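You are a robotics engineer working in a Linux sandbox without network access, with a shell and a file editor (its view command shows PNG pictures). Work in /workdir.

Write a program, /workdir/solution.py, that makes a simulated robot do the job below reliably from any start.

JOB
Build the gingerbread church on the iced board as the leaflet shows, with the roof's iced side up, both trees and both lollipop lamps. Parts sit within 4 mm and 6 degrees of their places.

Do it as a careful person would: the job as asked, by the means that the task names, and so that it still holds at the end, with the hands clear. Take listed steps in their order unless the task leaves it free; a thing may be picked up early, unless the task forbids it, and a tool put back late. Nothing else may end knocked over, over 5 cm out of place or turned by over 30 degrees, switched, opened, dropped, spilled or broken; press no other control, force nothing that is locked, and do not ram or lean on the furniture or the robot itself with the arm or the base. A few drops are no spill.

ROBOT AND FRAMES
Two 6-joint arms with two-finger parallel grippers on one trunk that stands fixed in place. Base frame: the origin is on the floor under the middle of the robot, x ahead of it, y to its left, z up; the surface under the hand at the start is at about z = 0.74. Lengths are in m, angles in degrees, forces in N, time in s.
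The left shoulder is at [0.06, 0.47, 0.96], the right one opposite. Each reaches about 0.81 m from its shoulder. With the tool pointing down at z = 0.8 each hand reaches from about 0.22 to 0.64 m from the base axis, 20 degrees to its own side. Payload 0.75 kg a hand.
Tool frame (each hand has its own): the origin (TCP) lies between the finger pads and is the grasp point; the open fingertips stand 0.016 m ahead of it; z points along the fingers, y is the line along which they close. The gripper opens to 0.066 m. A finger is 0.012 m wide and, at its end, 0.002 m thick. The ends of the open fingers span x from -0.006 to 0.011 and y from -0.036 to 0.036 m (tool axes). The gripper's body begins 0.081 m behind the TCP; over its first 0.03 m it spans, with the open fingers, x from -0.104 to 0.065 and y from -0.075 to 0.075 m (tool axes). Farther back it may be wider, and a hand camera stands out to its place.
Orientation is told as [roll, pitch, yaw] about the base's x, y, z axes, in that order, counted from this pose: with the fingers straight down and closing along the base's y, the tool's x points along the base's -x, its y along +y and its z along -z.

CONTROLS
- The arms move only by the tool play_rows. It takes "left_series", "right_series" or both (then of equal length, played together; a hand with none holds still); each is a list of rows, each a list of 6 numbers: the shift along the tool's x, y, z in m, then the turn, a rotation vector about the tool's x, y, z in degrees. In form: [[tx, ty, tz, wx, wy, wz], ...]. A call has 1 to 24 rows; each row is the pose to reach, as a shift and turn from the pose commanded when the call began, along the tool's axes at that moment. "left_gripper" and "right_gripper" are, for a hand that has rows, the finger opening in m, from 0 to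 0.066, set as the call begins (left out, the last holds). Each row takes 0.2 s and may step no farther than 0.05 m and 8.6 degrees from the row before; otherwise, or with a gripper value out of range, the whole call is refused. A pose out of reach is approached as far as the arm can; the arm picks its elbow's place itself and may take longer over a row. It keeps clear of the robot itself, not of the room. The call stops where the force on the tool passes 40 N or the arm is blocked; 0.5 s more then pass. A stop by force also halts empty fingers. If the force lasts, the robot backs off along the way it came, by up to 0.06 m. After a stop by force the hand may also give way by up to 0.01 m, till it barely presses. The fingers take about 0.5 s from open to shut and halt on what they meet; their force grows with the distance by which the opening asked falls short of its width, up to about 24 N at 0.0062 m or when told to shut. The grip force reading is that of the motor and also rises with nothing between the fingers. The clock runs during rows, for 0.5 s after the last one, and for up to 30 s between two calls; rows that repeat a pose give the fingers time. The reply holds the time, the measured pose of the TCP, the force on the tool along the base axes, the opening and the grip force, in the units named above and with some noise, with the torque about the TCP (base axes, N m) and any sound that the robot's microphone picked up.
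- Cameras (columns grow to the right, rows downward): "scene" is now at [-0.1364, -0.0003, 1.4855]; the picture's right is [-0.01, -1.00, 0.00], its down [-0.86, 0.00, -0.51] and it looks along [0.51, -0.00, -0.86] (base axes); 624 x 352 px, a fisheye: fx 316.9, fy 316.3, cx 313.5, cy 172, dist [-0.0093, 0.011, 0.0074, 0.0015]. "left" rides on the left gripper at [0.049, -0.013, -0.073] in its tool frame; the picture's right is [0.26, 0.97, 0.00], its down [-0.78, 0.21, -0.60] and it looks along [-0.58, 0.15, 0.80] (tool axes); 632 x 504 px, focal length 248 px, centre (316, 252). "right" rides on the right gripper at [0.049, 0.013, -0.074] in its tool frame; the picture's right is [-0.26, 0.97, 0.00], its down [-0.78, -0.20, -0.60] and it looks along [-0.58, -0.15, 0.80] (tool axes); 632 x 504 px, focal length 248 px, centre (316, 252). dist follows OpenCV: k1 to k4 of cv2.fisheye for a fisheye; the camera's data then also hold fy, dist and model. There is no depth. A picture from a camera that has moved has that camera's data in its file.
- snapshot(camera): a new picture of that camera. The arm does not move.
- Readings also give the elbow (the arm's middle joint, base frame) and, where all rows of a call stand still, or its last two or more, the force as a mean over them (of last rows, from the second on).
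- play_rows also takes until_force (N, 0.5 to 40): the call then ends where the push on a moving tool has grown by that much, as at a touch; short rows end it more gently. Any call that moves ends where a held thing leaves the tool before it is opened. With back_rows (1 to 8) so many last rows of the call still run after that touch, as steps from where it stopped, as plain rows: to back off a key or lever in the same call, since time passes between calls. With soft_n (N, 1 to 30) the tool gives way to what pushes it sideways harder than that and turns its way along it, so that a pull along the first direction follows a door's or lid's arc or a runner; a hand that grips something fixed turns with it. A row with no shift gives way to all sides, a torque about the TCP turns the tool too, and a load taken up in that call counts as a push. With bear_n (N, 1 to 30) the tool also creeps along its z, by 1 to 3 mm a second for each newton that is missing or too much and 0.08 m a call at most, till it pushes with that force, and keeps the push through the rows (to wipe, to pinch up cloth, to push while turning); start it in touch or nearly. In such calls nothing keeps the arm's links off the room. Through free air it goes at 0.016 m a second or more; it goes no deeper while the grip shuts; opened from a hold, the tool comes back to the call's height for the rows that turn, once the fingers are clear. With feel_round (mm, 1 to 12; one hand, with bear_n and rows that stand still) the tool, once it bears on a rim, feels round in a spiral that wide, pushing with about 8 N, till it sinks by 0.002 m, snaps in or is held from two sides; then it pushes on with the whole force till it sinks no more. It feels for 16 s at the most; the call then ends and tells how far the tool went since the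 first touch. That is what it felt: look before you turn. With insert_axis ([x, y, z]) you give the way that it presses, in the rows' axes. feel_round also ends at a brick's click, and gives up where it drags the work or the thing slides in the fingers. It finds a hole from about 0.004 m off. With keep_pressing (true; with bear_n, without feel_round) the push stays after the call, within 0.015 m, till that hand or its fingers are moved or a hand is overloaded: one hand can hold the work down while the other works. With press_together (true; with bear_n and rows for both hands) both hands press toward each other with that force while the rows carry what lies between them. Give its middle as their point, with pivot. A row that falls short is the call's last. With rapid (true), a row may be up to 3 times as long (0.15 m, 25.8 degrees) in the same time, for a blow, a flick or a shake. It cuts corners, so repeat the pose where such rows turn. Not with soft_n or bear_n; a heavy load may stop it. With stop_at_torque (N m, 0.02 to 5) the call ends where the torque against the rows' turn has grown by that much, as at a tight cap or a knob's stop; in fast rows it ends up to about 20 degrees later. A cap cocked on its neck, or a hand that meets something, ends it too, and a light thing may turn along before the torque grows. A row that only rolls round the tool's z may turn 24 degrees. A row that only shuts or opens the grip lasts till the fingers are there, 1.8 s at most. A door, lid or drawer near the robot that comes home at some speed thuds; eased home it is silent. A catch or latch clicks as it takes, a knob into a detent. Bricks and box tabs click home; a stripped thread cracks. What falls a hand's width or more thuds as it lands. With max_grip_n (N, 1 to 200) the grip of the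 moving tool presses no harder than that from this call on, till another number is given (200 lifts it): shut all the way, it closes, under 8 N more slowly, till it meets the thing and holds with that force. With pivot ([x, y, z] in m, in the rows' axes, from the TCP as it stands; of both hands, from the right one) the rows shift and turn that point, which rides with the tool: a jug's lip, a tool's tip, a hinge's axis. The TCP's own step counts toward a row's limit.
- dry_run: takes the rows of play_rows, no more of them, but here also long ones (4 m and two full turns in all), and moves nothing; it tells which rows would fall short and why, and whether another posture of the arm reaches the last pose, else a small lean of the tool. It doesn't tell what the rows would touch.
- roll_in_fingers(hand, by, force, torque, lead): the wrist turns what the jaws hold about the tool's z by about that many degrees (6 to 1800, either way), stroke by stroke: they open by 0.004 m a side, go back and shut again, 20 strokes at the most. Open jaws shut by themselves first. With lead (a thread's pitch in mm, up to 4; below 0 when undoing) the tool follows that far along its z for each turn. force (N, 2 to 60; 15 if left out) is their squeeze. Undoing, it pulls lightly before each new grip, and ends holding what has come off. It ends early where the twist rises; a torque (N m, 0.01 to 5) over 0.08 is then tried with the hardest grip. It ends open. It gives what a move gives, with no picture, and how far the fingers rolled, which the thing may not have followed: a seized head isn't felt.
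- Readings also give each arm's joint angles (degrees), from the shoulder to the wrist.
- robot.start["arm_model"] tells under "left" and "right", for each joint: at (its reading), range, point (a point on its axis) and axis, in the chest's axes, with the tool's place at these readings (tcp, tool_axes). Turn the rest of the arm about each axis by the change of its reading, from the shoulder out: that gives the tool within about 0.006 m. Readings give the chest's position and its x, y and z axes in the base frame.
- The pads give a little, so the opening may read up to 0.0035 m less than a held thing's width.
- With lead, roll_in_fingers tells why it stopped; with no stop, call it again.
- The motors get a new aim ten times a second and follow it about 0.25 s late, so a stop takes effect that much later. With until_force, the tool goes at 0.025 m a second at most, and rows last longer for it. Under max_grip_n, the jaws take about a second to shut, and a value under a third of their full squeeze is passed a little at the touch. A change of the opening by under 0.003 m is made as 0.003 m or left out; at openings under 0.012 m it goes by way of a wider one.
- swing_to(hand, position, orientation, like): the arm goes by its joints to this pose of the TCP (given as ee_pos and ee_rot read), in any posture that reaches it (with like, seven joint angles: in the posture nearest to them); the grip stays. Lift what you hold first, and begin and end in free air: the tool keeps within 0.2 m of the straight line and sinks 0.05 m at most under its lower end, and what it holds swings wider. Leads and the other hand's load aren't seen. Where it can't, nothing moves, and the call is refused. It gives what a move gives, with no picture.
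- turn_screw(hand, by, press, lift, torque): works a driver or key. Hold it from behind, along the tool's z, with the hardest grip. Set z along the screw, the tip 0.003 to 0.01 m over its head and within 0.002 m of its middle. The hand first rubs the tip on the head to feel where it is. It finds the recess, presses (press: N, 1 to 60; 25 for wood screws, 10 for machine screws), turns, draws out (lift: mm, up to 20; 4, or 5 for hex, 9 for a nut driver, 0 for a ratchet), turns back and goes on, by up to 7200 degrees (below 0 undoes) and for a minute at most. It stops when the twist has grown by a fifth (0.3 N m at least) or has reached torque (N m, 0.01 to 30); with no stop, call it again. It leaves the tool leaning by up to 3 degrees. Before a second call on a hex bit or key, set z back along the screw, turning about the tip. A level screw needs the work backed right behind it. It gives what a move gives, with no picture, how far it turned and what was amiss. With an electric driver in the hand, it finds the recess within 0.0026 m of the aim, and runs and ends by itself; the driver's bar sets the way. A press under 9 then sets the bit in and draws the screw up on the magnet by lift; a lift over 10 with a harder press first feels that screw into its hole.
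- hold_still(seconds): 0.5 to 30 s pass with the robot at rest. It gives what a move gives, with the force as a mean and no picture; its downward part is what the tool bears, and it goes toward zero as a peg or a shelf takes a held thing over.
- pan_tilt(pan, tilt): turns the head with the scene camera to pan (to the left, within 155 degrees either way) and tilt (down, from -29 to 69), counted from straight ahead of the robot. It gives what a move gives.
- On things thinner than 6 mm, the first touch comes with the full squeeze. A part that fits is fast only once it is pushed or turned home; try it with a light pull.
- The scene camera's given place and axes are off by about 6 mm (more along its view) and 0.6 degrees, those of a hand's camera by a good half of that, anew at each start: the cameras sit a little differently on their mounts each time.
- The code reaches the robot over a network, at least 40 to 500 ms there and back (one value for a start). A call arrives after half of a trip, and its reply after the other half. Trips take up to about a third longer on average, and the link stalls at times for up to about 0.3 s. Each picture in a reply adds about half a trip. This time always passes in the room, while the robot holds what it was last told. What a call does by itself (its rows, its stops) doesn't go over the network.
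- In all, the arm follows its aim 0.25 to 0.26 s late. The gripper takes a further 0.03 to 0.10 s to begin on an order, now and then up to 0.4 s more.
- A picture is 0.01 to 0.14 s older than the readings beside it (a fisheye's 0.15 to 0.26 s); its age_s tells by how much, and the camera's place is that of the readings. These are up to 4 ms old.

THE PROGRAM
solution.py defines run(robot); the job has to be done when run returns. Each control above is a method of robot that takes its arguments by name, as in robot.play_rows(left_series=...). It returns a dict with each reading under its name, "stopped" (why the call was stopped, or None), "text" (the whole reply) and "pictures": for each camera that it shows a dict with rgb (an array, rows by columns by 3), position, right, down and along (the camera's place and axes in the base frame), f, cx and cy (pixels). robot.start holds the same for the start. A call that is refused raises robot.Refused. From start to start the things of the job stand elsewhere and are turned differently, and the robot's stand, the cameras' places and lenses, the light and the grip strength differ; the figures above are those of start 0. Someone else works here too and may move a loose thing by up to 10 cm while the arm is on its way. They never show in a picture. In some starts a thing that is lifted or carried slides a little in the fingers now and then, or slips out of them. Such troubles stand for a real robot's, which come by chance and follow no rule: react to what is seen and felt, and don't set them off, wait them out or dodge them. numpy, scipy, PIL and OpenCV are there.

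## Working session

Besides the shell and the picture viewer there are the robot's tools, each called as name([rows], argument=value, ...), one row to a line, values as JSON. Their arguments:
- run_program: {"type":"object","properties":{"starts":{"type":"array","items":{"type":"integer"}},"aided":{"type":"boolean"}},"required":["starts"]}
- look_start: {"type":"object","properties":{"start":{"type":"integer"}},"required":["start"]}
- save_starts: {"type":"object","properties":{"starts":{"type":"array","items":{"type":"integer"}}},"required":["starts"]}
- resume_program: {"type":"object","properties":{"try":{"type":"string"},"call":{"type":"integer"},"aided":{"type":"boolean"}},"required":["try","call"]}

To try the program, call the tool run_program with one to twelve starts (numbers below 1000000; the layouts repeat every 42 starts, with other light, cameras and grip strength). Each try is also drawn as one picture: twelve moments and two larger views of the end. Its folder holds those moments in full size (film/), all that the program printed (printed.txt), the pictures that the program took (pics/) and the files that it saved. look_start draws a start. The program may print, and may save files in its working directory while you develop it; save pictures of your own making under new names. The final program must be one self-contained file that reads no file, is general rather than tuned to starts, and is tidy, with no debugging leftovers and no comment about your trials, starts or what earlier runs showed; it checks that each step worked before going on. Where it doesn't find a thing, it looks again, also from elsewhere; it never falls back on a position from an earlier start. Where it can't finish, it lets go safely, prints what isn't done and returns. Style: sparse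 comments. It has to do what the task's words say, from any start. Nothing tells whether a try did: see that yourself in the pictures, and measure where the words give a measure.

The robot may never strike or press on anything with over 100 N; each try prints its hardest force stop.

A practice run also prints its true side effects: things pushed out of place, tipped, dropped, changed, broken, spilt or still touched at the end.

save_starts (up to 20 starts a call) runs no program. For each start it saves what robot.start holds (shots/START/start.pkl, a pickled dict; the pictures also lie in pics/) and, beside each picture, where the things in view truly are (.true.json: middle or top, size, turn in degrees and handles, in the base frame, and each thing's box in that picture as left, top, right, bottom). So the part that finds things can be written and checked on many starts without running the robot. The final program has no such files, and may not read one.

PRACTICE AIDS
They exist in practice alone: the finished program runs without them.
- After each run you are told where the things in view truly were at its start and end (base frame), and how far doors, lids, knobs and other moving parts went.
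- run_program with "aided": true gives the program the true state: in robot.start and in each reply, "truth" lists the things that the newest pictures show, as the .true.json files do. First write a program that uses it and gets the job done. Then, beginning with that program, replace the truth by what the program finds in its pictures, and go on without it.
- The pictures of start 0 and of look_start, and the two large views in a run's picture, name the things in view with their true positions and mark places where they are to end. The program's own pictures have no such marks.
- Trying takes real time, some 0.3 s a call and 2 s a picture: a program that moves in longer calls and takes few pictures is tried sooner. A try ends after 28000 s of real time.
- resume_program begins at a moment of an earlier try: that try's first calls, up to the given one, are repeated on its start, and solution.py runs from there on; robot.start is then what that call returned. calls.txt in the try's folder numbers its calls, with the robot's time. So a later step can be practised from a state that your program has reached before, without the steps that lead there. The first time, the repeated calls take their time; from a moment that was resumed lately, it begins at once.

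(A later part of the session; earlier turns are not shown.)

```bash
cd /workdir && sed -n 1,420p src/j_work.py
```

```text
# ---------------------------------------------------------------- the work

DOUBTFUL = 2


def squeeze(kind, width):
    """In N. A lamp's head and the spire dent, and plates crack when they are pressed edge to edge."""
    return {'lollipop': 3, 'spire': 5}.get(kind, 8 if width > 25 else 18)


class Builder(Planner):
    """Finds the parts, carries each to its place and checks it there."""

    def __init__(self, robot):
        super().__init__(robot)
        self.goals, self.confirmed = leaflet(), None

    def find_from_above(self, body):
        for hand in self.hands:
            self.park(hand)
        for pan, tilt in ((0, 52), (0, 42), (25, 55), (-25, 55)):
            self.robot.pan_tilt(pan=pan, tilt=tilt)
            if self.find_big(self.picture('scene', self.head), body):
                return
        raise Failed('the %s was not found' % body.kind)

    def overview(self, hand, spot, bodies, error, distance=260):
        """A picture from high up, searched for the parts that are missing. Returns whether it fitted."""
        picture = self.watch(hand, spot, bodies, error, (distance - 20, distance + 20), elevations=(45, 88), room=28)
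        for part in self.parts if picture else ():
            if not part.known:
                self.hunt(part, picture, hand.camera)
        return bool(picture)

    def calibrate(self, hand, tray):
        """Looks at a tray and at the board from three sides each. Returns whether the pictures agree."""
        outward = 1 if hand.side == 'left' else -1
        error = np.eye(len(self.world.P))[np.r_[hand.joints.slot, hand.camera.slot]]
        error *= np.repeat([300, 100, 1 / MM], [6, 3, 3])[:, None]
        tours = {tray: [(-50, 100, 30, 290), (-190, 30, 20, 260), (-190, 170, 20, 260)], self.board: [(0, 0, 0, 260)] * 3}
        for body, stops in tours.items():
            bodies = [b for b in self.things if body in (b, b.parent)]
            fitted = [self.overview(hand, apply(body.pose, np.array([x, outward * y, z]) * MM), bodies, error, distance)
                      for x, y, z, distance in stops]
            if sum(fitted) < 2:
                return False
        return True

    def survey(self):
        for hand in self.hands:
            self.anchor(hand, self.home(hand))
        for body in (*self.trays, self.board):
            self.find_from_above(body)
        self.leaflet_anchor = self.trays[0].pose
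        for hand, tray in zip(self.hands, self.trays):
            saved = self.world.save()
            for _ in range(4):
                if self.calibrate(hand, tray):
                    break
                self.world.load(saved)
                for body in (tray, self.board):
                    self.find_from_above(body)
            else:
                raise Failed("the %s camera's pictures do not agree" % hand.side)
            self.park(hand)
        self.surveyed = True
        for part in self.parts:
            if not part.known:
                part.local = self.trays[part.kind != 'lollipop'].pose @ shift(-210)
                with contextlib.suppress(Failed):
                    self.search(part)

    def free_hand_near(self, spot):
        return min((hand for hand in self.hands if not hand.held), key=lambda hand: norm(SHOULDER[hand.side] - spot))

    def pose_error(self, body, against):
        error = self.error_rows(body, [against], moved(EYE, body.middle), [20, 20, 20])
        return error * (np.r_[norm(np.cross(body.pose[:3, 2], np.eye(3))), 1, 1, 1][:, None] if body.kind in BARRELS else 1)

    def confirm(self, body, views=3, tolerance=1.3):
        """Looks from a few sides; returns whether the body is where it is thought to be."""
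        hand, fits, placed = self.free_hand_near(body.middle), [], body.parent is self.board
        self.park(self.other(hand))
        for _ in range(views):
            error = self.pose_error(body, self.board if placed else hand.camera)
            if self.watch(hand, body.middle, [body] + [self.board] * placed, error, suspects=[body]) and body.seen > 20:
                fits.append(body.fit)
                if body.fit > World.GOOD and self.uncertainty(error) < tolerance:
                    break
        body.strikes, self.confirmed = 0, body
        if placed:
            return not fits or max(fits) > World.FAIR + 0.05
        return len(fits) > 0 and np.mean(fits[-2:]) > World.GOOD - 0.05

    def lose(self, part):
        self.world.attach(part, None, part.pose, spread(0, 0))
        part.known = False
        for goal in self.goals:
            goal.part = None if goal.part is part else goal.part

    def search(self, part):
        """Looks over the table, first where the part was last."""
        last = np.r_[part.middle[:2], TABLE]
        spots = [np.array([x, y, TABLE]) for x in (0.3, 0.45, 0.6) for y in np.arange(-0.5, 0.7, 0.16)]
        for spot in ([last, last] if last[0] > 0.1 else []) + sorted(spots, key=lambda spot: norm(spot - last)):
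            hand = self.free_hand_near(spot)
            self.park(self.other(hand))
            self.overview(hand, spot, [self.board], np.zeros((1, len(self.world.P))), 240)
            if part.known and self.confirm(part):
                return
            part.known = False
        raise Failed('the %s was not found' % part.kind)

    def draw_board_near(self):
        """Slides the board toward the robot by a lamp socket, so that both arms reach all of it."""
        board, T = self.board, self.board.pose
        front = apply(T, board.shape.corners)[:, 0].min()
        way = min(T[0, 3] - 0.35, front - (self.leaflet_anchor[0, 3] - 0.28)) / MM

        def run_up(b):
            gaps = [b.shape.clearance(BOARD_SLAB.skin, inv(b.pose) @ shift(-d) @ T) for d in np.arange(0, max(way, 0) + 5, 5)]
            return next((5 * k - 5 for k, gap in enumerate(gaps) if gap < min(gaps[0] - 1, 5)), way)

        for part in self.parts:
            if part.known and not part.parent and run_up(part) < way - 25:
                self.put_aside(part, [(board.shape, shift(-way) @ T)])
        way = min(run_up(b) for b in self.things if b.known and not b.parent and b is not board)
        if way < 25:
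            return
        G = np.array([shift(u, FRONT_V, 7) @ spin @ turn('y', tilt) @ DOWN @ shift(-3, 0, -12)
                      for u in LAMP_U for spin in SPINS for tilt in (-30, -15, 0, 15, 30)])
        stage = Stage(self.hands, T[None], norm(G[:, :3, 3]) / (40 * MM) + 8 * G[:, 2, 2], G, [34] * len(G), [34] * len(G), 0,
                      self.obstacles())
        best = stage.settle(np.array([reach_cost(hand, np.array([T @ G, shift(-way) @ T @ G])) for hand in self.hands]))
        if best:
            hand = self.hands[best[0]]
            self.park(self.other(hand))
            self.close_on(hand, board, G[best[1]], 18)
            before = hand.tool.pose
            self.line(hand, shift(-way) @ before, 8)
            after = moved(board.pose, (hand.tool.pose - before)[:3, 3] * [1, 1, 0])
            self.world.attach(board, None, after, level(5, 2, 0.3, 0.5), moved(EYE, hand.tool.pose[:3, 3]))
            self.let_go(hand, 40)
            self.look(hand, [board])
            board.strikes = DOUBTFUL if board.fit < World.GOOD else 0
            self.park(hand)

    def clear_site(self):
        """Moves lamps away that would be hard to get at beside the finished church."""
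        church = [(SHAPES[goal.kind], self.board.pose @ goal.at) for goal in self.goals[:-2]]
        for part in self.parts:
            if part.known and part.kind == 'lollipop':
                stages = [self.picking(part, *grasps(part.kind), 40, obstacles)
                          for obstacles in (self.obstacles([part]), self.obstacles(self.parts, extra=church))]
                now, later = (stage.costs[best] if (best := stage.settle(0)) else np.inf for stage in stages)
                if later > now + 3:
                    self.put_aside(part, church, self.goals[-2])

    def pinch(self, hand, width):
        """Asks for a stick's very width until the fingers catch it; asked for less, they would crush it."""
        for _ in range(14):
            self.grip(hand, width + 0.1, 5, max_grip_n=200)
            if not hand.empty(width):
                return
            self.grip(hand, self.rng.uniform(9, 14), 3)

    def close_on(self, hand, body, G, width):
        before, around = body.pose @ G @ shift(z=-BACK_OFF), self.obstacles([body], [self.other(hand)])
        narrow = max((opened(body.kind, width, room) for room in (ROOM_TO_GRASP, 12, ROOM_TO_LET_GO)),
                     key=lambda w: w / 10 + around.clearance(gripper_skin(w), body.pose @ G, 4))
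        obstacles = self.obstacles(arms=[self.other(hand)])
        free = [w for w in (Hand.WIDE, 45) if obstacles.clearance(hand.skin(hand.solve(before)[0], w)) > 10]
        self.go(hand, before, max(free + [narrow]))
        expected = body.middle
        self.look(hand, [body] * (self.other(hand).held is not body))
        least, self.confirmed = 0.12 if body is self.confirmed else World.FAIR, None
        if body.seen > 25 and body.fit < least or norm(body.middle - expected) > 6 * MM:
            body.strikes = DOUBTFUL
            raise Failed('the %s is not where it was' % body.kind)
        self.grip(hand, narrow)
        for _ in range(3):
            self.line(hand, body.pose @ G @ shift(z=-22))
            self.line(hand, body.pose @ G, 6)
            if apart(hand.tool.pose, body.pose @ G)[0] < 3:
                break
        if width < Hand.THIN:
            self.pinch(hand, width)
        else:
            self.grip(hand, 0, 6, max_grip_n=squeeze(body.kind, width))
        if hand.empty(width) or hand.opening > width + 2:
            self.let_go(hand, narrow)
            self.world.loosen(body, spread(3, 4) if body in self.parts else level(3, 4))
            body.strikes = DOUBTFUL
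            raise Failed('the fingers missed the ' + body.kind)

    def take(self, hand, part, G, width):
        self.close_on(hand, part, G, width)
        slid = expm(logm(inv(part.pose @ G) @ hand.tool.pose) * [0, 1, 0, 1, 0, 1])
        self.world.attach(part, hand.tool, hand.tool.pose @ inv(G @ slid), spread((1, 2, 1), (1, 0.3, 1)), hand.tool.pose)
        hand.held, hand.width = part, width

    def pick_up(self, part, lift):
        """Takes a part, wherever it is to go. Returns the hand, or None if neither can."""
        G, widths, costs = grasps(part.kind)
        stage = self.picking(part, G, widths, costs + 0.5 * self.rng.random(len(costs)), lift, self.obstacles([part]))
        if not (best := stage.settle(0)):
            return None
        hand = self.hands[best[0]]
        self.park(self.other(hand))
        self.take(hand, part, inv(part.pose) @ stage.chosen[best] @ G[best[1]], widths[best[1]])
        return hand

    def put_aside(self, part, keep_clear=(), goal=None):
        """Lays a part on the open table and finds it there. Returns whether it could be picked up."""
        hand = self.holder(part)
        if not hand and self.confirm(part) and (hand := self.pick_up(part, 40)):
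            self.line(hand, shift(z=40) @ hand.tool.pose, 7)
        if hand:
            self.set_down(hand, keep_clear, goal)
            self.search(part)
        return bool(hand)

    def let_go(self, hand, opening):
        self.follow(hand, [hand.q])  # An arm that still presses would spring aside.
        if hand.held:
            self.grip(hand, hand.width + 3.2, 4)  # Between close fingers it cannot start to topple.
        self.grip(hand, opening, 3)
        hand.held = None
        self.line(hand, hand.tool.pose @ shift(z=-BACK_OFF), 7)

    def measure_held(self, hand, against, focus, tolerance, keep_clear=()):
        """Looks at the held part with the other hand until its pose is known well enough."""
        part, watcher = hand.held, self.other(hand)
        self.world.loosen(part, spread((0.5, 3, 0.5), (1.5, 0.1, 1.5)), hand.tool.pose)
        spin = 0 if part.kind in BARRELS else part.shape.radius / MM / 2
        error = self.error_rows(part, against, moved(part.pose, focus - part.pose[:3, 3]), [20, 20, spin])
        bodies, fits = [part] + [b for b in against if b.shape], []
        for _ in range(3):
            if self.watch(watcher, focus, bodies, error, suspects=bodies, extra=keep_clear) and part.seen > 25:
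                fits.append(min(b.fit for b in bodies if b.seen > 25))
                if fits[-1] > World.FAIR and self.uncertainty(error) < tolerance:
                    return
        if fits and fits[-1] < World.FAIR and np.mean(fits) < World.FAIR + 0.07:
            raise Failed('things do not look as expected around the held ' + part.kind)

    def measure_over(self, goal, hand, T):
        """Measures the held part against what it is to stand on, leaving the way to the tool pose T free."""
        self.look(hand, [self.board])
        way = gripper(T, Hand.WIDE) + gripper(T @ shift(z=-BACK_OFF), Hand.WIDE) + gripper(shift(z=goal.hover) @ T, Hand.WIDE)
        self.measure_held(hand, [g.part for g in goal.supports] or [self.board], hand.held.pose[:3, 3] - [0, 0, 10 * MM], 0.9, way)

    def carry(self, part, goal):
        """Brings the part above its place. Returns the hand and the pose, relative to the target, to let go at."""
        for k in range(8):
            if hand := self.holder(part):
                self.park(self.other(hand))
            holds, release, cost = self.plan(part, goal)
            awkward = not holds or part.kind == 'lollipop' and cost > 16 and not k
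            if awkward and part.kind in BARRELS and self.put_aside(part, goal=goal):
                continue
            if not holds:
                raise Failed('no way to carry the ' + part.kind)
            if not hand:
                hand, G, width, _ = holds[0]
                self.park(self.other(hand))
                self.take(hand, part, G, width)
                self.line(hand, shift(z=40) @ hand.tool.pose, 7)
                continue
            planned, other = inv(part.local), self.other(hand)
            if len(holds) > 1:
                _, G, width, at = holds[1]
                self.go(hand, at @ planned)
                self.measure_held(hand, [other.camera], part.middle, 1.5)
            else:
                T = self.board.pose @ goal.target() @ release @ planned
                self.go(hand, shift(z=goal.hover) @ T)
                self.measure_over(goal, hand, T)
            mm, degrees = apart(planned, inv(part.local))
            if mm > 4 or degrees > 7:
                continue
            if len(holds) == 1:
                return hand, release
            self.take(other, part, G, width)
            self.let_go(hand, opened(part.kind, hand.width, ROOM_TO_GRASP))
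        raise Failed('the %s never came to lie well in a hand' % part.kind)

    def glance(self, goal, hand):
        """The other hand looks again, from where it is. Returns whether it clearly saw the held part."""
        self.world.loosen(hand.held, spread((0.1, 1, 0.1), (0.5, 0.03, 0.5)), hand.tool.pose)
        self.look(self.other(hand), [hand.held] + [g.part for g in goal.supports])
        return hand.held.seen > 40 and hand.held.fit > World.FAIR

    def peck(self, goal, hand, place, top, bottom):
        """Lines the part up just above a tight passage and sinks, barely pressing. Returns whether it got through."""
        part = hand.held

        def height():
            return (part.pose - place(0))[2, 3] / MM

        bias = np.zeros(3)
        for k in range(8):
            above, low = (place(top + lift) @ inv(part.local) for lift in (10, 3))
            self.dip(hand, moved(above, bias), moved(low, bias), 4)
            bias += [0.4, 0.4, 0] * (low - hand.tool.pose)[:3, 3]
            if not k:
                self.glance(goal, hand)
            point = part.pose[:3, 3] + [0, 0, top * MM / 3]
            off = logm(moved(place(top + 3), -point) @ inv(moved(part.pose, -point)))
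            if not top or norm(off * [15, 15, 30, 1 / MM, 1 / MM, 0]) < 0.6 + 0.13 * k:
                break
        else:
            return False
        lag = goal.lag * max(1, norm(hand.tool.pose[:2, 3] - SHOULDER[hand.side][:2]) / 0.48) ** 2
        level = (top + 3 + height()) / 2
        for aim in [*np.arange(top - 3.5, -2, -1.5), -2.5]:
            self.sink(hand, level - aim)
            level = aim
            if height() - aim > lag:
                return False
            if bottom and height() < bottom - 4:
                break
        return True

    def seat(self, goal, hand, release):
        """Lowers the part into its place, measuring anew wherever it catches, and lets go."""
        part, aim = hand.held, np.zeros(2)

        def place(lift):
            return shift(*aim, lift) @ self.board.pose @ goal.target(lift) @ release

        def height():
            return (part.pose - place(0))[2, 3] / MM

        def rise(to):
            self.line(hand, shift(z=max(to - height(), 0)) @ hand.tool.pose, 4)

        def measure():
            self.world.loosen(self.board, level(0.1, 0.4))
            for support in goal.supports:
                self.world.loosen(support.part, spread(0.4, 0.3))
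            self.measure_over(goal, hand, place(0) @ inv(part.local))
            return True

        def landed(check, within):
            return (height() < within + 1 and check()
                    and (apply(part.pose, part.shape.corners) - apply(place(0), part.shape.corners))[:, 2].max() < within * MM)

        try:
            for attempt in range(10):
                spiral = 0.45 * np.sqrt(max(attempt - 1, 0)) * np.array([np.cos(2.4 * attempt), np.sin(2.4 * attempt)])
                gates, aim = goal.ahead(height()), spiral if attempt else self.board.pose[:2, :2] @ goal.toward_place()
                if attempt or height() < gates[0][0] + 7:
                    rise(gates[0][0] + 10)
                    measure()
                for gate in gates:
                    if not self.peck(goal, hand, place, *gate):
                        break
                within = min(2 + 0.4 * attempt, 3.4)
                if landed(lambda: self.glance(goal, hand), within) or landed(measure, within):
                    break
            else:
                raise Failed('the %s does not go in' % part.kind)
        except Failed:
            rise(goal.hover)
            raise
        if part.kind == 'lollipop':
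            self.stand_up(goal, hand)
        self.leave(goal, hand)

    def stand_up(self, goal, hand):
        """Holds a lamp upright in the middle of its socket; let go any other way, it topples and wedges aslant."""
        part, height = hand.held, 3
        for k in range(6):
            plumb = expm(np.r_[np.cross(part.pose[:3, 2], [0, 0, 1]), 0, 0, 0]) @ part.pose
            plumb[:3, 3] = (self.board.pose @ goal.at)[:3, 3]
            if norm((plumb - part.pose)[:2, 3]) > 7 * MM:
                return
            try:
                self.dip(hand, *(shift(z=height + lift) @ plumb @ inv(part.local) for lift in (4.5, 0)), 1.7)
            except Failed:
                return
            if k < 2:
                self.glance(goal, hand)
            off = logm(inv(shift(z=height) @ plumb) @ part.pose)
            if norm(off * [60, 60, 0, 1 / MM, 1 / MM, 0.6 / MM]) < 0.6 + 0.1 * k:
                break

    def leave(self, goal, hand):
        """Lets go of the part in its place and looks at what it and its supports do."""
        part, world, supports = hand.held, self.world, [g.part for g in goal.supports]
        world.attach(part, self.board, self.board.pose @ goal.target(), spread(goal.play, 0.8))
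        goal.part = part
        self.let_go(hand, opened(part.kind, hand.width, ROOM_TO_LET_GO))
        world.loosen(self.board, level(0.1, 0.3))
        for support in supports:
            world.loosen(support, spread((1, 0.3, 0.3), 0.3))
        fits = []
        for looker in (self.other(hand), hand):
            self.look(looker, [part, *supports])
            fits += [part.fit] if part.seen > 25 else []
        if min(fits, default=0) < World.GOOD - 0.05:
            part.strikes = DOUBTFUL

    def buried(self, part):
        """Whether parts of later steps lie on it."""
        placed = [g.part for g in self.goals if g.part]
        later = placed[placed.index(part) + 1:] if part in placed else []
        return max(self.world.overlap(part, shift(z=z) @ part.pose, later) for z in (4, 8, 12)) > 1.5

    def straighten(self, goal):
        """Has a close look at a part that seems to stand off, and if it does, puts it in anew."""
        part = goal.part
        goal.nudges -= 1
        self.world.loosen(part, spread(1.5, 1.5))
        release = goal.releases[0][0]
        if not self.confirm(part):
            self.lose(part)
        elif goal.crooked() and (hand := self.pick_up(part, release[2, 3] / MM + goal.gates[-1][0] + 10)):
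```

```bash
cd /workdir && sed -n 420,560p src/j_work.py; cat src/d_kin.py src/f_hand.py
```

```text
        elif goal.crooked() and (hand := self.pick_up(part, release[2, 3] / MM + goal.gates[-1][0] + 10)):
            if part.kind == 'lollipop':
                with contextlib.suppress(Failed):
                    self.measure_over(goal, hand, hand.tool.pose)
                self.stand_up(goal, hand)
                self.leave(goal, hand)
            else:
                self.seat(goal, hand, release)

    def inspect(self):
        """Looks the finished church over once more, the parts that topple easily first."""
        goals = [goal for goal in self.goals if not self.buried(goal.part)]
        for goal in goals:
            self.world.loosen(goal.part, spread(goal.play, 0.5))
        for goal in goals[::-1]:
            if self.uncertainty(self.pose_error(goal.part, self.board)) > 1.2 and not self.confirm(goal.part, 2, 1):
                goal.part.strikes = DOUBTFUL

    def tidy_up(self):
        """Parks the arms and has another look at all that is in doubt."""
        for hand in self.hands:
            if hand.held and hand.empty(hand.width):
                self.lose(hand.held)
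                hand.held = None
        for hand in sorted(self.hands, key=lambda hand: bool(hand.held)):
            self.park(hand)
        for body in sorted(self.things, key=lambda body: -body.middle[2] if body in self.parts else -9):
            doubtful = body.known and body.strikes >= DOUBTFUL and not self.holder(body)
            if doubtful and not self.buried(body) and not self.confirm(body):
                if body in self.parts:
                    self.lose(body)
                elif body is self.board or any(part.parent is body for part in self.parts):
                    saved = self.world.save()
                    self.find_from_above(body)
                    if not self.confirm(body):
                        self.world.load(saved)
        for goal in self.goals:
            if goal.part and (goal.part.parent is not self.board or goal.miss() > 3 and not self.buried(goal.part)):
                goal.part = None

    def install(self, goal):
        for hand in self.hands:
            if hand.held and hand.held.kind != goal.kind:
                self.put_aside(hand.held)
        spare = [p for p in self.parts if p.kind == goal.kind and p not in [g.part for g in self.goals]]
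        spare.sort(key=lambda p: (not self.holder(p), not p.known, norm(p.middle - self.board.middle)))
        part = spare[0 if self.holder(spare[0]) else goal.setbacks // 2 % len(spare)]
        if not part.known:
            goal.setbacks += 2
            self.search(part)
            goal.setbacks -= 2
        elif not part.parent and not self.confirm(part):
            self.lose(part)
            raise Failed('the %s is not where it was' % part.kind)
        elif self.holder(part) and goal.setbacks == 4 and part.kind != 'roof panel':
            self.put_aside(part)
        self.seat(goal, *self.carry(part, goal))

    def build(self):
        self.survey()
        for _ in range(3):
            with contextlib.suppress(Failed):
                self.tidy_up()
                self.draw_board_near()
                self.clear_site()
        inspected, goal = False, self.goals[0]
        while goal.setbacks < 7:
            try:
                self.tidy_up()
                busy = any(hand.held for hand in self.hands)
                askew = [g for g in self.goals if g.part and g.nudges and g.crooked() and not busy and not self.buried(g.part)]
                empty = [g for g in self.goals if not g.part]
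                if askew or empty:
                    inspected, goal = False, (askew + empty)[0]
                    (self.straighten if askew else self.install)(goal)
                elif inspected:
                    return
                else:
                    self.inspect()
                    inspected = True
            except Failed as problem:
                goal.setbacks += 1
                print('Trying again:', problem)
        raise Failed('the %s could not be put in its place' % goal.kind)

    def set_down(self, hand, keep_clear=(), goal=None):
        """Lays what the hand holds on a spot of the table with room around it, ready to be taken to the goal."""
        part, options = hand.held, []
        obstacles, things = self.obstacles([part], [self.other(hand)], keep_clear), Obstacles([*self.world.placed([part]), *keep_clear])
        skin = np.r_[gripper_skin(opened(part.kind, hand.width, ROOM_TO_GRASP)), placed_skin(part.shape.skin, part.local)]
        for k, (x, y, yaw, tilt, roll) in enumerate(self.rng.uniform((-220, -720, 0, 0, 0), (50, 300, 360, 80, 360), (2000, 5))):
            T = turn('z', yaw) @ (turn('y', tilt) @ DOWN @ turn('z', roll) if k % 2 else hand.tool.pose)
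            T[:3, 3] += apply(self.leaflet_anchor, np.array([x, y, 0]) * MM) - apply(T @ part.local, part.shape.middle)
            T[2, 3] += TABLE + 3 * MM - (apply(T, skin[:, :3])[:, 2] - skin[:, 3]).min()
            cost = reach_cost(hand, np.array([T, shift(z=50) @ T, T @ shift(z=-BACK_OFF)]))
            if np.isfinite(cost):
                height, room = apply(T @ part.local, part.shape.middle)[2] / MM, things.clearance(part.shape.skin, T @ part.local, 70)
                options.append((cost + height / 2 - room / 10, T))
        free = (T for _, T in sorted(options, key=lambda option: option[0]) if obstacles.clearance(skin, T) > 2
                and all(things.clearance(hand.skin(q, loaded=False)) > 10 for q in hand.solve(np.array([T, T @ shift(z=-BACK_OFF)]))[0]))
        spots = list(itertools.islice(free, 24))
        if goal:
            lying = functools.partial(types.SimpleNamespace, kind=part.kind, parent=None)
            spots.sort(key=lambda T: self.plan(lying(pose=resting(part.kind, T @ part.local)), goal)[2] + T[2, 3] / (3 * MM))
        for T in spots:
            if self.travel(hand, hand.solve(shift(z=50) @ T)[0]):
                self.line(hand, T, 5)
                break
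        self.lose(part)
        self.let_go(hand, opened(part.kind, hand.width, ROOM_TO_GRASP))

    def finish(self):
        """Frees and parks the hands, and tells what is not done."""
        for hand in self.hands:
            with contextlib.suppress(Failed):
                if hand.held:
                    self.set_down(hand)
            with contextlib.suppress(Failed):
                self.park(hand)
        for goal in self.goals:
            if not goal.part or goal.miss() > 1:
                print('Not done: %s %s.' % (goal.kind, 'sits askew' if goal.part else 'is not in its place'))


def run(robot):
    builder = Builder(robot)
    try:
        builder.build()
    except Failed as problem:
        print('Giving up:', problem)
    builder.finish()


# ---------------------------------------------------------------- arm kinematics

SHOULDER = {'left': np.array([0.06, 0.47, 0.96]), 'right': np.array([0.06, -0.47, 0.96])}
READING_SIGN = {'left': np.array([-1, 1, 1, -1, 1, -1]), 'right': np.ones(6)}
LOWEST, HIGHEST = np.array([-150, -95, 20, -168, 12, -168]) * DEG, np.array([150, 66, 172, 168, 121, 168]) * DEG
UPPER_ARM, BEND, FOREARM, WRIST = np.hypot(0.05955, 0.3), np.arctan2(0.05955, 0.3), 0.3, 0.1997
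DOWN = np.diag([-1.0, 1, -1, 1])


def links(side, q):
    """The frame of each joint; the last one is the tool."""
    a = q / DEG
    waist = moved(turn('z', a[0]), SHOULDER[side])
    shoulder = waist @ turn('y', a[1])
    elbow = shoulder @ shift(59.55, 0, 300) @ turn('y', a[2])
    roll = elbow @ shift(z=FOREARM / MM) @ turn('z', a[3])
    wrist = roll @ turn('y', a[4])
    return waist, shoulder, elbow, roll, wrist, wrist @ turn('z', a[5]) @ shift(z=WRIST / MM)


def forward(side, q):
    return links(side, q)[-1]


def joint_twists(side, q):
    return np.array([adjoint(T)[:, k] for T, k in zip(links(side, q), (2, 1, 1, 2, 1, 2))]).T


def weight_torques(side, q):
    """What the weights of upper arm, forearm and hand put on each joint, in kg m."""
    frames, twists = links(side, q), joint_twists(side, q)
    masses = (1, 0.8, (0.03, 0, 0.2)), (2, 0.8, (0, 0, 0.17)), (5, 1, (-0.015, 0, -0.11))
    return sum(mass * (np.arange(6) <= k) * (np.cross(twists[:3].T, apply(frames[k], np.array(at)))[:, 2] + twists[5])
               for k, mass, at in masses)


def joint_margin(q):
    """In degrees, to the nearest limit; the wrist also has to keep off the waist's axis."""
    radius = UPPER_ARM * np.sin(q[..., 1] + BEND) + FOREARM * np.sin(q[..., 1] + q[..., 2])
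    return np.minimum(np.minimum(q - LOWEST, HIGHEST - q).min(-1) / DEG, (radius / MM - 90) / 4)


def inverse(side, T):
    """Joint angles for tool poses (any leading shape), and their margin."""
    w = T[..., :3, 3] - WRIST * T[..., :3, 2] - SHOULDER[side]
    waist = np.arctan2(w[..., 1], w[..., 0])
    cosine = (dot(w, w) - UPPER_ARM ** 2 - FOREARM ** 2) / (2 * UPPER_ARM * FOREARM)
    fold = np.arccos(np.clip(cosine, -1, 1))
    slope = np.arctan2(norm(w[..., :2]), w[..., 2]) - np.arctan2(FOREARM * np.sin(fold), UPPER_ARM + FOREARM * np.cos(fold))
    c, s, cp, sp = np.cos(waist), np.sin(waist), np.cos(slope + fold), np.sin(slope + fold)
    M = np.stack([c * cp, s * cp, -sp, -s, c, 0 * c, c * sp, s * sp, cp], -1).reshape(c.shape + (3, 3)) @ T[..., :3, :3]
    q = np.stack([waist, slope - BEND, fold + BEND, np.arctan2(M[..., 1, 2], M[..., 0, 2]),
                  np.arccos(np.clip(M[..., 2, 2], -1, 1)), np.arctan2(M[..., 2, 1], -M[..., 2, 0])], -1)
    return q, joint_margin(q) - 100 * np.maximum(cosine - 1, 0)


def read_tool(reply, side):
    roll, pitch, yaw = reply[side + '_ee_rot']
    return moved(turn('z', yaw) @ turn('y', pitch) @ turn('x', roll) @ DOWN, reply[side + '_ee_pos'])


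def read_camera(data):
    u, _, v = np.linalg.svd(np.array([data['right'], data['down'], data['along']]).T)
    return pose(u @ v, data['position'])


# ---------------------------------------------------------------- one arm

class Hand:
    """An arm with its calibration, its friction model and the pose last commanded."""

    RESIDUAL = spread(0.06, 0.35)
    WIDE, THIN = 66, 5

    def __init__(self, world, side, reply):
        self.world, self.side = world, side
        self.joints = Joints(world, side)
        self.tool = Body(world, 'tool', self.joints, EYE, self.RESIDUAL)
        self.mount = inv(read_tool(reply, side)) @ read_camera(reply['pictures'][side])
        self.camera = Body(world, 'camera', self.tool, self.mount, spread(0.5, (3, 3, 5)))
        self.joints.q = self.command = inverse(side, read_tool(reply, side))[0]
        self.held, self.width, self.opening, self.force, self.adrift = None, 0, self.WIDE, 0, False
        # Per joint, how far the command leads it: a constant, dry friction, sag by weight, friction by weight.
        self.lead = np.array([[0] * 6, [0.33, 0.03, 0.22, 0.1, 0.12, 0.28], [0, 1.35, 1.15, 5.5, 3.3, 2], [0, 0.78, 0.2, 1.5, 0.5, 0]]).T * DEG
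        self.lead_P = np.array([np.diag((0.15 * row + [0.05 * DEG, 0.05 * DEG, 0, 0]) ** 2) for row in self.lead])
        world.hands.append(self)

    @property
    def q(self):
        return self.joints.q + self.joints.local

    def read(self, tool):
        travel = apart(forward(self.side, self.joints.q), tool)
        self.joints.q = inverse(self.side, tool)[0]
        self.world.fade(self.tool, np.exp(-(travel[0] / 150 + travel[1] / 40)), self.RESIDUAL)

    def empty(self, width):
        """Whether the shut fingers' readings rule out a thing this wide between them."""
        return self.force < 0.8 if width < self.THIN else self.opening < max(width - 6.5, 1.5)

    def solve(self, T):
        return inverse(self.side, T @ inv(self.tool.local))

    def arm(self, q):
        return list(zip((UPPER_ARM_SHAPE, FOREARM_SHAPE), links(self.side, q)[1:]))

    def placed(self):
        return self.arm(self.q) + gripper(self.tool.pose, self.opening)

    def skin(self, q, opening=None, loaded=True):
        frames = links(self.side, q)
        parts = [(UPPER_ARM_SHAPE.skin[5:], frames[1]), (FOREARM_SHAPE.skin, frames[2]),
                 (gripper_skin(round(opening or self.opening)), frames[5] @ self.tool.local)]
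        if self.held and loaded:
            parts.append((self.held.shape.skin, frames[5] @ self.tool.local @ self.held.local))
        return np.concatenate([placed_skin(*p) for p in parts])

    def lead_terms(self, q, direction):
        load = weight_torques(self.side, q)
        return np.c_[np.ones(6), direction, load, direction * np.abs(load)]

    def learn(self, direction, travel):
        """Updates the friction model of the joints that have just slid to a stop."""
        self.lead_P[:, 0, 0] += (0.01 * DEG) ** 2
        for j in np.nonzero(direction * travel > 0.3 * DEG)[0]:
            h, P = self.lead_terms(self.joints.q, direction)[j], self.lead_P[j]
            gain = P @ h / (h @ P @ h + (0.2 * DEG) ** 2)
            self.lead[j] += gain * np.clip(self.command[j] - self.joints.q[j] - h @ self.lead[j], -0.4 * DEG, 0.4 * DEG)
            P -= np.outer(gain, h @ P)


def eased(count):
    """Progress from 0 to 1 in steps of at most 1 / count, slower at both ends."""
    steps = np.r_[0.3, 0.65, np.ones(max(0, int(np.ceil(count - 2.05)))), 0.65, 0.3, 0.15] if count > 1 else np.array([0.6, 0.4])
    return np.cumsum(steps) / steps.sum()


def between(A, B, t):
    return pose(A[:3, :3] @ expm(t * logm(inv(A) @ B))[:3, :3], A[:3, 3] + t * (B[:3, 3] - A[:3, 3]))


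class Motion:
    """Plays joint paths as rows and keeps the readings."""

    def __init__(self, robot):
        self.robot, self.world, self.reply = robot, World(), robot.start
        self.hands = [Hand(self.world, side, robot.start) for side in SIDES]

    def other(self, hand):
        return self.hands[hand is self.hands[0]]

    def holder(self, part):
        return next((hand for hand in self.hands if hand.held is part), None)

    def note(self, reply):
        self.reply = reply
        for hand in self.hands:
            hand.read(read_tool(reply, hand.side))
            hand.opening, hand.force = reply[hand.side + '_opening'] / MM, reply[hand.side + '_gripper_force']

    def anchor(self, hand, q):
        """An absolute move, after which the commanded pose is known."""
        hand.command, hand.adrift = q + dot(hand.lead_terms(q, np.zeros(6)), hand.lead), True
        T = forward(hand.side, hand.command)
        angles = Rotation.from_matrix((T @ DOWN)[:3, :3]).as_euler('xyz', degrees=True)
        like = np.insert(q * READING_SIGN[hand.side] / DEG, 2, 0)
        with contextlib.suppress(self.robot.Refused):
            self.note(self.robot.swing_to(hand=hand.side, position=T[:3, 3].tolist(), orientation=angles.tolist(), like=like.tolist()))
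            hand.adrift = bool(self.reply['stopped'])

    def play(self, hand, commands, opening=None, **options):
        if opening is not None:
            options[hand.side + '_gripper'] = float(opening * MM)
        for k in range(0, len(commands), 24):
            origin = forward(hand.side, hand.command)
            twists = [logm(inv(origin) @ forward(hand.side, q)) for q in commands[k:k + 24]]
            rows = np.array([np.r_[t[3:].round(4), (t[:3] / DEG).round(2)] for t in twists])  # As the robot rounds them.
            try:
                self.note(self.robot.play_rows(**{hand.side + '_series': rows.tolist()}, **options))
                trouble = self.reply['stopped'] or ('out of reach' if 'out of reach' in self.reply['text'] else None)
            except self.robot.Refused as refusal:
                trouble = str(refusal)
            if trouble:
                self.anchor(hand, hand.joints.q)
                raise Failed('the %s arm stopped: %s' % (hand.side, trouble))
            hand.command = inverse(hand.side, origin @ expm(np.r_[rows[-1, 3:] * DEG, rows[-1, :3]]))[0]

    def follow(self, hand, path, hold=1, **options):
        """Plays true joint angles, leading each joint by its sag and by its drag the way it is going."""
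        path = np.array([hand.q, *path]) - hand.joints.local
        direction, commands, turning = np.zeros(6), [], path[0].copy()
        for k in range(1, len(path)):
            ahead = path[min(k + 1, len(path) - 1)] - path[k - 1]
            new = np.where(np.abs(ahead) > 0.02 * DEG, np.sign(ahead), direction)
            turning, direction = np.where(new != direction, path[k - 1], turning), new
            commands.append(path[k] + dot(hand.lead_terms(path[k], direction), hand.lead))
        self.play(hand, commands + commands[-1:] * hold, **options)
        hand.learn(direction, hand.joints.q - turning)

    def joint_path(self, hand, corners, pace):
        path = []
        for a, b in zip([hand.q] + corners, corners):
            poses = [forward(hand.side, a + t * (b - a)) for t in np.linspace(0, 1, 7)]
            mm, degrees = 6 * np.max([apart(A, B) for A, B in zip(poses, poses[1:])], axis=0)
            path += [a + t * (b - a) for t in eased(max(mm / pace, max(degrees, np.abs(b - a).max() / DEG) / 7))]
        return path

    def line_path(self, hand, A, B, pace):
        mm, degrees = apart(A, B)
        path, margin = hand.solve(np.array([between(A, B, t) for t in eased(max(mm / pace, degrees / 4))]))
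        if margin.min() < -5 or np.abs(np.diff([hand.q, *path], axis=0)).max() > 25 * DEG:
            raise Failed('a straight move is out of reach')
        return list(path)

    def line(self, hand, T, pace=12, **options):
        self.follow(hand, self.line_path(hand, hand.tool.pose, T, pace), **options)

    def dip(self, hand, above, low, pace):
        """Comes to a pose from above, so that the joints always slide the same way."""
        self.follow(hand, self.line_path(hand, hand.tool.pose, above, pace) + self.line_path(hand, above, low, pace))

    def sink(self, hand, mm):
        """Goes on straight down with the lead unchanged, which is steadier than a new move."""
        self.play(hand, list(hand.command - hand.q + self.line_path(hand, hand.tool.pose, shift(z=-mm) @ hand.tool.pose, 2)))

    def grip(self, hand, opening, rows=2, **options):
        self.play(hand, [hand.command] * rows, opening, **options)
```

```bash
cd /workdir && cat src/g_routes.py src/h_sight.py
```

```text
# ---------------------------------------------------------------- getting about

PLATFORM = Shape().box((500, 1400, 130), BLACK, shift(-45, 0, 705), step=900).done()
MAST = Shape().box((300, 400, 900), BLACK, shift(-180, 0, 800), step=900).done()
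ARM_BASE = Shape().box((210, 210, 90), BLACK, shift(z=-135), step=900).box((110, 110, 70), BLACK, shift(z=-45), step=900).done()
TABLE_TOP = Shape().box((1000, 1800, 60), WOOD, shift(600, 0, 680), step=900).done()
LEAFLET = Shape().box((60, 520, 340), WHITE, shift(110, -220, -8) @ turn('y', 15) @ shift(30), step=900).done()
UNSEEN = Shape().box((400, 1400, 90), WOOD, shift(400, 0, 740), step=900).done()


class Routes(Motion):
    """Moves through free air around everything that is known."""

    def __init__(self, robot):
        super().__init__(robot)
        self.rng = np.random.default_rng(0)
        self.leaflet_anchor, self.surveyed = None, False

    def home(self, hand):
        return inverse(hand.side, shift(370, 450 if hand.side == 'left' else -450, 1070) @ DOWN)[0]

    def obstacles(self, without=(), arms=(), extra=()):
        placed = self.world.placed(without) + [(PLATFORM, EYE), (MAST, EYE), (TABLE_TOP, EYE), *extra]
        placed += [(ARM_BASE, moved(EYE, SHOULDER[side])) for side in SIDES] + [s for hand in arms for s in hand.placed()]
        if self.leaflet_anchor is not None:
            placed.append((LEAFLET, self.leaflet_anchor))
        return Obstacles(placed + ([] if self.surveyed else [(UNSEEN, EYE)]))

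    def route(self, hand, goal, margin):
        """Corners of a joint-space path; it may come as close as its two ends are only near them."""
        obstacles = self.obstacles([hand.held], [self.other(hand)])
        ends = [hand.q, goal]
        end_poses = [forward(hand.side, q) for q in ends]
        end_room = [obstacles.clearance(hand.skin(q), reach=margin) for q in ends]
        if end_room[1] < 0:
            return None

        def free(q):
            T = forward(hand.side, q)
            need = min(margin, *(room - 1.5 + 0.12 * max(sum(apart(T, E)) - 15, 0) for E, room in zip(end_poses, end_room)))
            return joint_margin(q) > -8 and obstacles.clearance(hand.skin(q), reach=margin) >= need - 0.01

        @functools.cache
        def passable(i, j):
            a, b = nodes[i], nodes[j]
            count = int(np.abs(b - a) @ [0.55, 0.55, 0.4, 0.25, 0.25, 0.12] / (16 * MM)) + 2
            return all(free(a + t * (b - a)) for t in self.rng.permutation(np.arange(1, count + 1) / count))

        vias = [moved(T @ shift(z=-back), [0, 0, up * MM] + inward * MM * unit(SHOULDER[hand.side] - T[:3, 3]))
                for T in end_poses for back, up, inward in ((0, 45, 0), (45, 0, 0), (30, 110, 30), (0, 200, 70), (110, 30, 30))]
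        qs, margins = inverse(hand.side, np.array(vias))
        raised = [np.r_[a[0], a[1] - up * DEG, a[2], b[3:]] for a in ends for up, b in ((10, a), (30, ends[0]), (30, ends[1]))]
        nodes = ends + list(qs[margins > 0]) + raised + [self.home(hand)]
        for _ in range(3):
            Q = np.array(nodes) * [1, 1, 1, 0.5, 0.6, 0.35]
            lengths = norm(Q[:, None] - Q) + 0.12
            while True:
                before = shortest_path(lengths, indices=0, return_predecessors=True)[1]
                chain = [1]
                while before[chain[0]] >= 0:
                    chain.insert(0, int(before[chain[0]]))
                bad = next((edge for edge in zip(chain, chain[1:]) if not passable(*edge)), None)
                if not bad:
                    break
                lengths[bad] = lengths[bad[::-1]] = 0
            if len(chain) > 1:
                return [nodes[k] for k in chain[1:]]
            mixes = [nodes[a] + (nodes[b] - nodes[a]) * self.rng.random(6) - [0, 0.3, 0, 0, 0, 0] * self.rng.random(6)
                     for a, b in self.rng.integers(len(nodes), size=(24, 2))]
            nearby = [end + self.rng.normal(0, 9 * DEG, 6) for _ in range(12) for end in ends]
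            for samples in (mixes, nearby):
                nodes += [q for q in np.clip(samples, LOWEST, HIGHEST) if free(q)][:8]
        return None

    def travel(self, hand, goal, opening=None):
        """Moves to true joint angles if there is a free way."""
        present, hand.opening = hand.opening, opening or hand.opening
        corners = self.route(hand, goal, 22) or self.route(hand, goal, 10)
        hand.opening = present
        if corners:
            self.follow(hand, self.joint_path(hand, corners, 30 if hand.held else 42), opening=opening)
            if hand.adrift or apart(forward(hand.side, goal), forward(hand.side, hand.q))[0] > 8:
                self.anchor(hand, goal - hand.joints.local)
        return bool(corners)

    def go(self, hand, T, opening=None):
        goal, margin = hand.solve(T)
        if margin < -3 or not self.travel(hand, goal, opening):
            raise Failed('no free way for the %s arm' % hand.side)

    def park(self, hand):
        """Sends the arm home; the other one makes way first if it has to."""
        if np.abs(hand.q - self.home(hand)).max() > 4 * DEG and not self.travel(hand, self.home(hand)):
            self.travel(self.other(hand), self.home(self.other(hand)))
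            self.go(hand, forward(hand.side, self.home(hand)))


# ---------------------------------------------------------------- finding things

RACKS = {
    'left tray': [(kind, shift(x, y)) for kind, x, ys in (('nave wall', 0, (0, 66)), ('gable', 0, (134, 200)),
                                                          ('roof panel', -170, (134, 200))) for y in ys]
                 + [('candy cane', shift(-170, 66, 13) @ turn('y', 90))],
    'right tray': [(tier + kind, shift(x, -y)) for kind, x in ((' tower wall', 0), (' tree half', -115))
                   for tier, y in zip(('lower', 'lower', 'upper', 'upper'), RACK_PITCH)]
                  + [('cross', shift(-230, -185, 12) @ turn('z', 90))],
}
LOOSE = ('cap', 'spire', 'lollipop', 'lollipop')
RESTS = {'cap': [EYE], 'spire': [EYE, turn('y', 99)], 'lollipop': [turn('y', 83), EYE],
         'candy cane': [turn('y', 90)]}
PLATE_RESTS = [turn('x', 90), turn('x', -90), EYE]
TELLTALE = {'spire': WAFFLE, 'lollipop': YELLOW, 'cross': YELLOW, 'candy cane': RED, 'lower tree half': GREEN,
            'upper tree half': GREEN}


def resting(kind, T):
    """Where a round part comes to rest when it is let go just above the table."""
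    shape = SHAPES[kind]
    rest = turn('z', np.arctan2(T[1, 2], T[0, 2]) / DEG) @ min(RESTS[kind], key=lambda rest: abs(rest[2, 2] - T[2, 2]))
    return moved(rest, np.r_[(apply(T, shape.middle) - apply(rest, shape.middle))[:2], TABLE - apply(rest, shape.corners)[:, 2].min()])


def template(items):
    return (np.concatenate([apply(T, SHAPES[kind].core[:24]) for kind, T in items]),
            np.concatenate([SHAPES[kind].core_hue[:24] for kind, _ in items]))


def board_template():
    icing = np.stack(np.meshgrid(np.linspace(-124, 124, 13), np.linspace(-92, 92, 10), [0]), -1).reshape(-1, 3) * MM
    beads = SHAPES['board'].balls[1::2, :3]
    icing = icing[norm(icing[:, None] - beads).min(1) > 13 * MM]
    return np.r_[icing, beads], np.r_[np.full(len(icing), BLUE), np.full(len(beads), WHITE)]


class Sight(Routes):
    """Takes pictures, picks viewpoints and searches for things."""

    def __init__(self, robot):
        super().__init__(robot)
        world = self.world
        self.neck = Body(world, 'neck', None, EYE, spread(0, 0))
        self.head = Body(world, 'camera', self.neck, EYE, spread(0.6, (5, 5, 9)))
        self.board, *self.trays = (Body(world, kind, None, EYE, spread(0, 0)) for kind in ('board', *RACKS))
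        self.parts = [Body(world, kind, tray, T, spread((0.5, 0.2, 5 if kind == 'cross' else 0.4), (0.7, 0.3, 0.3)))
                      for tray in self.trays for kind, T in RACKS[tray.kind]]
        self.parts += [Body(world, kind, None, EYE, spread(0, 0)) for kind in LOOSE]
        self.things = [self.board, *self.trays, *self.parts]
        for b in self.things:
            b.known = False
        self.gains, self.roughly_known = {}, set()
        self.lens = {side: Picture(robot.start['pictures'][side], np.ones(3)) for side in SIDES}

    def picture(self, name, camera):
        data = self.robot.snapshot(camera=name)['pictures'][name]
        if name == 'scene':
            self.neck.local = read_camera(data)
        else:
            hand = self.hands[SIDES.index(name)]
            hand.read(read_camera(data) @ inv(hand.mount))
        if name not in self.gains:
            self.gains[name] = Picture(data, np.ones(3)).balance(camera.pose)
        return Picture(data, self.gains[name])

    def look(self, hand, suspects=()):
        """Takes a picture and fits what is near; the suspects may have slid or been pushed."""
        picture, eye = self.picture(hand.side, hand.camera), hand.camera.pose[:3, 3]
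        near = [b for b in self.things if norm(b.middle - eye) < 380 * MM and not {b, b.parent} & self.roughly_known]
        saved = self.world.save()
        self.world.absorb(picture, hand.camera, [b for b in self.things if b in suspects or b in near])
        if not self.surveyed and self.world.agreement() < World.GOOD - 0.05:
            self.world.load(saved)
            return None
        for body in suspects:
            if body.seen > 25 and body.fit < World.GOOD:
                if body.parent in [h.tool for h in self.hands]:
                    self.world.refit(picture, hand.camera, body, spread((1.5, 7, 1.5), (4, 0.5, 4)), body.parent.pose)
                else:
                    sigma = spread(3, 4) if body in self.parts else level(3, 8)
                    self.world.refit(picture, hand.camera, body, sigma, moved(EYE, body.middle))
        for body in self.things:
            if body.seen > 40:
                body.strikes = 0 if body.fit > World.GOOD else body.strikes + (body.fit < World.FAIR)
        return picture

    def find_big(self, picture, body):
        """Searches the head camera's picture for the board or a tray with what stands in its racks."""
        standing = [(b.kind, b.local) for b in self.parts if b.parent is body]
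        if body is self.board:
            points = [np.concatenate(column) for column in zip(board_template(), *[template([item]) for item in standing])]
            T, spans = shift(450, 50, 750), (250, 400, 180)
        else:
            points, T, spans = template(standing), shift(500, 300 if body is self.trays[0] else -100, 748), (220, 330, 36)
        for steps, blur in (((12, 12, 9), 3), ((4, 4, 3), 1.5), ((1.5, 1.5, 1), 1)):
            score, T = picture.sweep(self.head.pose, *points, T, spans, steps, blur)
            spans = 1.5 * np.array(steps)
        if body is self.board:
            score, T = max((picture.sweep(self.head.pose, *points, T @ turn('z', a), (8, 8, 3), (2, 2, 1), 1) for a in (0, 180)),
                           key=lambda found: found[0])
        if score < 0.25:
            return False
        self.world.attach(body, None, T, level(2.5, 14))
        self.roughly_known.add(body)  # A glimpse of its corner would be matched wrongly.
        for b in self.parts:
            b.known |= b.parent is body
        return True

    def hunt(self, body, picture, camera):
        """Tries resting poses at each unexplained patch of the body's colour. Returns whether one fitted."""
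        world, shape, eye = self.world, body.shape, camera.pose
        hue, body.known = TELLTALE.get(body.kind, BROWN), False
        count, labels, stats, _ = cv2.connectedComponentsWithStats((picture.hue_map(hue, 1) > 0.6).astype(np.uint8))
        scenery, guesses = world.scenery(eye), []
        for k in 1 + np.argsort(-stats[1:, 4])[:30]:
            if stats[k, 4] < 12:
                break
            rays = picture.rays(eye, self.rng.permutation(np.argwhere(labels == k)[:, ::-1])[:300])
            rays = rays[np.isin(scenery.hue[scenery.cast(rays)[1]], (ANY, WOOD, BLUE, WHITE))]
            if len(rays) < max(10, min(stats[k, 4], 300) / 4) or rays[:, 2].mean() > -0.2:
                continue
            for rest in RESTS.get(body.kind, PLATE_RESTS):
                anchor = apply(rest, shape.core[shape.core_hue == hue].mean(0))
                height = TABLE + 5 * MM + anchor[2] - apply(rest, shape.corners)[:, 2].min()
                spot = eye[:3, 3] + rays.mean(0) * (height - eye[2, 3]) / rays[:, 2].mean()
                if 0.15 < spot[0] < 0.75 and abs(spot[1]) < 0.85 and norm(spot - eye[:3, 3]) < 0.45:
                    points, step = apply(rest, shape.core) - anchor, 1 + shape.radius / MM / 20
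                    score, T = picture.sweep(eye, points, shape.core_hue, moved(EYE, spot), (4 * step, 4 * step, 180), (step, step, 4), 1)
                    guesses.append((score, T @ moved(rest, -anchor)))
        saved, best = world.save(), (0, None, 0)
        others = [b for b in self.parts if b.known]
        for score, T in sorted(guesses, key=lambda guess: -guess[0])[:4]:
            if score < 0.45:
                break
            for sigma in (spread((4, 4, 12), 4), spread((2, 2, 5), 2.5)):
                world.attach(body, camera, T, sigma, moved(EYE, apply(T, shape.middle)))
                world.update(picture, camera, [body], guess=world.coarse_step(picture, camera, [body]))
                T = body.pose
            evidence, core = (body.fit - 0.5) * body.seen, apply(T, shape.core)
            if body.fit > 0.58 and evidence > max(best[0], 8) and picture.shows(picture.pixels(eye, core)).all():
                if all(np.mean(b.shape.distance(apply(inv(b.pose), core)) < MM) < 0.1 for b in others):
                    best = evidence, world.save(), body.fit
            world.load(saved)
        if best[1]:
            body.fit = best[2]
            world.load(best[1])
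            world.detach(body)
            world.loosen(body, spread(3, 3), moved(EYE, body.middle))
        return body.known

    def viewpoints(self, hand, focus, distances, count, extra=(), elevations=(8, 70), room=15):
        """Free postures whose camera has the focus before or between the open fingers."""
        azimuth, elevation, roll, aim, distance = self.rng.uniform(*zip((0, 360), elevations, (0, 360), (4, 32), distances), (3000, 5)).T
        sight = Rotation.from_euler('ZYZ', np.c_[azimuth, 90 + elevation, roll], degrees=True)
        poses = np.tile(EYE, (len(aim), 1, 1))
        poses[:, :3, :3] = (sight * Rotation.from_rotvec(np.outer(aim, [0, DEG, 0]))).as_matrix()
        poses[:, :3, 3] = focus - sight.apply(np.outer(distance, [0, 0, MM])) - poses[:, :3, :3] @ hand.camera.local[:3, 3]
        qs, margins = hand.solve(poses)
        obstacles = self.obstacles(arms=[self.other(hand)], extra=extra)
        free = (q for q in qs[margins > 5][:400] if obstacles.clearance(hand.skin(q, Hand.WIDE), reach=room + 1) > room)
        return list(itertools.islice(free, count))

    def best_views(self, hand, bodies, error, candidates):
        """Sorts postures by the variance that a picture of the bodies would leave in `error` (rows over the state)."""
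        world, present, ranked = self.world, hand.joints.q, []
        G = np.concatenate([world.jacobian(b) for b in bodies])
        prior, cross = G @ world.P @ G.T, error @ world.P @ G.T
        for q in candidates:
            hand.joints.q = q - hand.joints.local
            found = world.outlines(self.lens[hand.side], hand.camera, bodies, 0)
            wobble = np.tile(adjoint(hand.camera.pose) * spread(0.15, 0.6), (len(bodies), 1))
            H = np.zeros_like(prior)
            for b, o in found.items():
                k = slice(6 * bodies.index(b), 6 * bodies.index(b) + 6)
                H[k, k] = (o.jacobian.T * o.trust * np.where(o.faint, 0.1, 0.7)) @ o.jacobian
            noise = wobble @ wobble.T + block_diag(*[sight_error(b, hand.camera.pose) for b in bodies])
            gain = np.linalg.solve(np.eye(len(H)) + H @ (prior + noise), H)
            left = np.trace(error @ world.P @ error.T - cross @ gain @ cross.T)
            ranked.append(np.sqrt(max(left, 0)) * (1 + 0.05 * norm(hand.joints.q - present)))
        hand.joints.q = present
        return [candidates[k] for k in np.argsort(ranked)]

    def watch(self, hand, focus, bodies, error, distances=(140, 270), suspects=(), **limits):
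        """Takes a picture from the most telling viewpoint that the arm can get to."""
        self.roughly_known -= set(bodies)
        for span in (distances, (distances[1], distances[1] + 90)):
            for q in self.best_views(hand, bodies, error, self.viewpoints(hand, focus, span, 24, **limits))[:4]:
                if self.travel(hand, q, Hand.WIDE):
                    return self.look(hand, suspects)
        return None

    def error_rows(self, body, others, frame, levers):
        """Rows over the state: the body's error against the others, in mm, at a frame with these levers for turns."""
        J = self.world.jacobian(body) - np.mean([self.world.jacobian(b) for b in others], axis=0)
        return np.r_[levers, np.ones(3) / MM][:, None] * (adjoint(inv(frame)) @ J)

    def uncertainty(self, error):
        return np.sqrt(np.trace(error @ self.world.P @ error.T))
```

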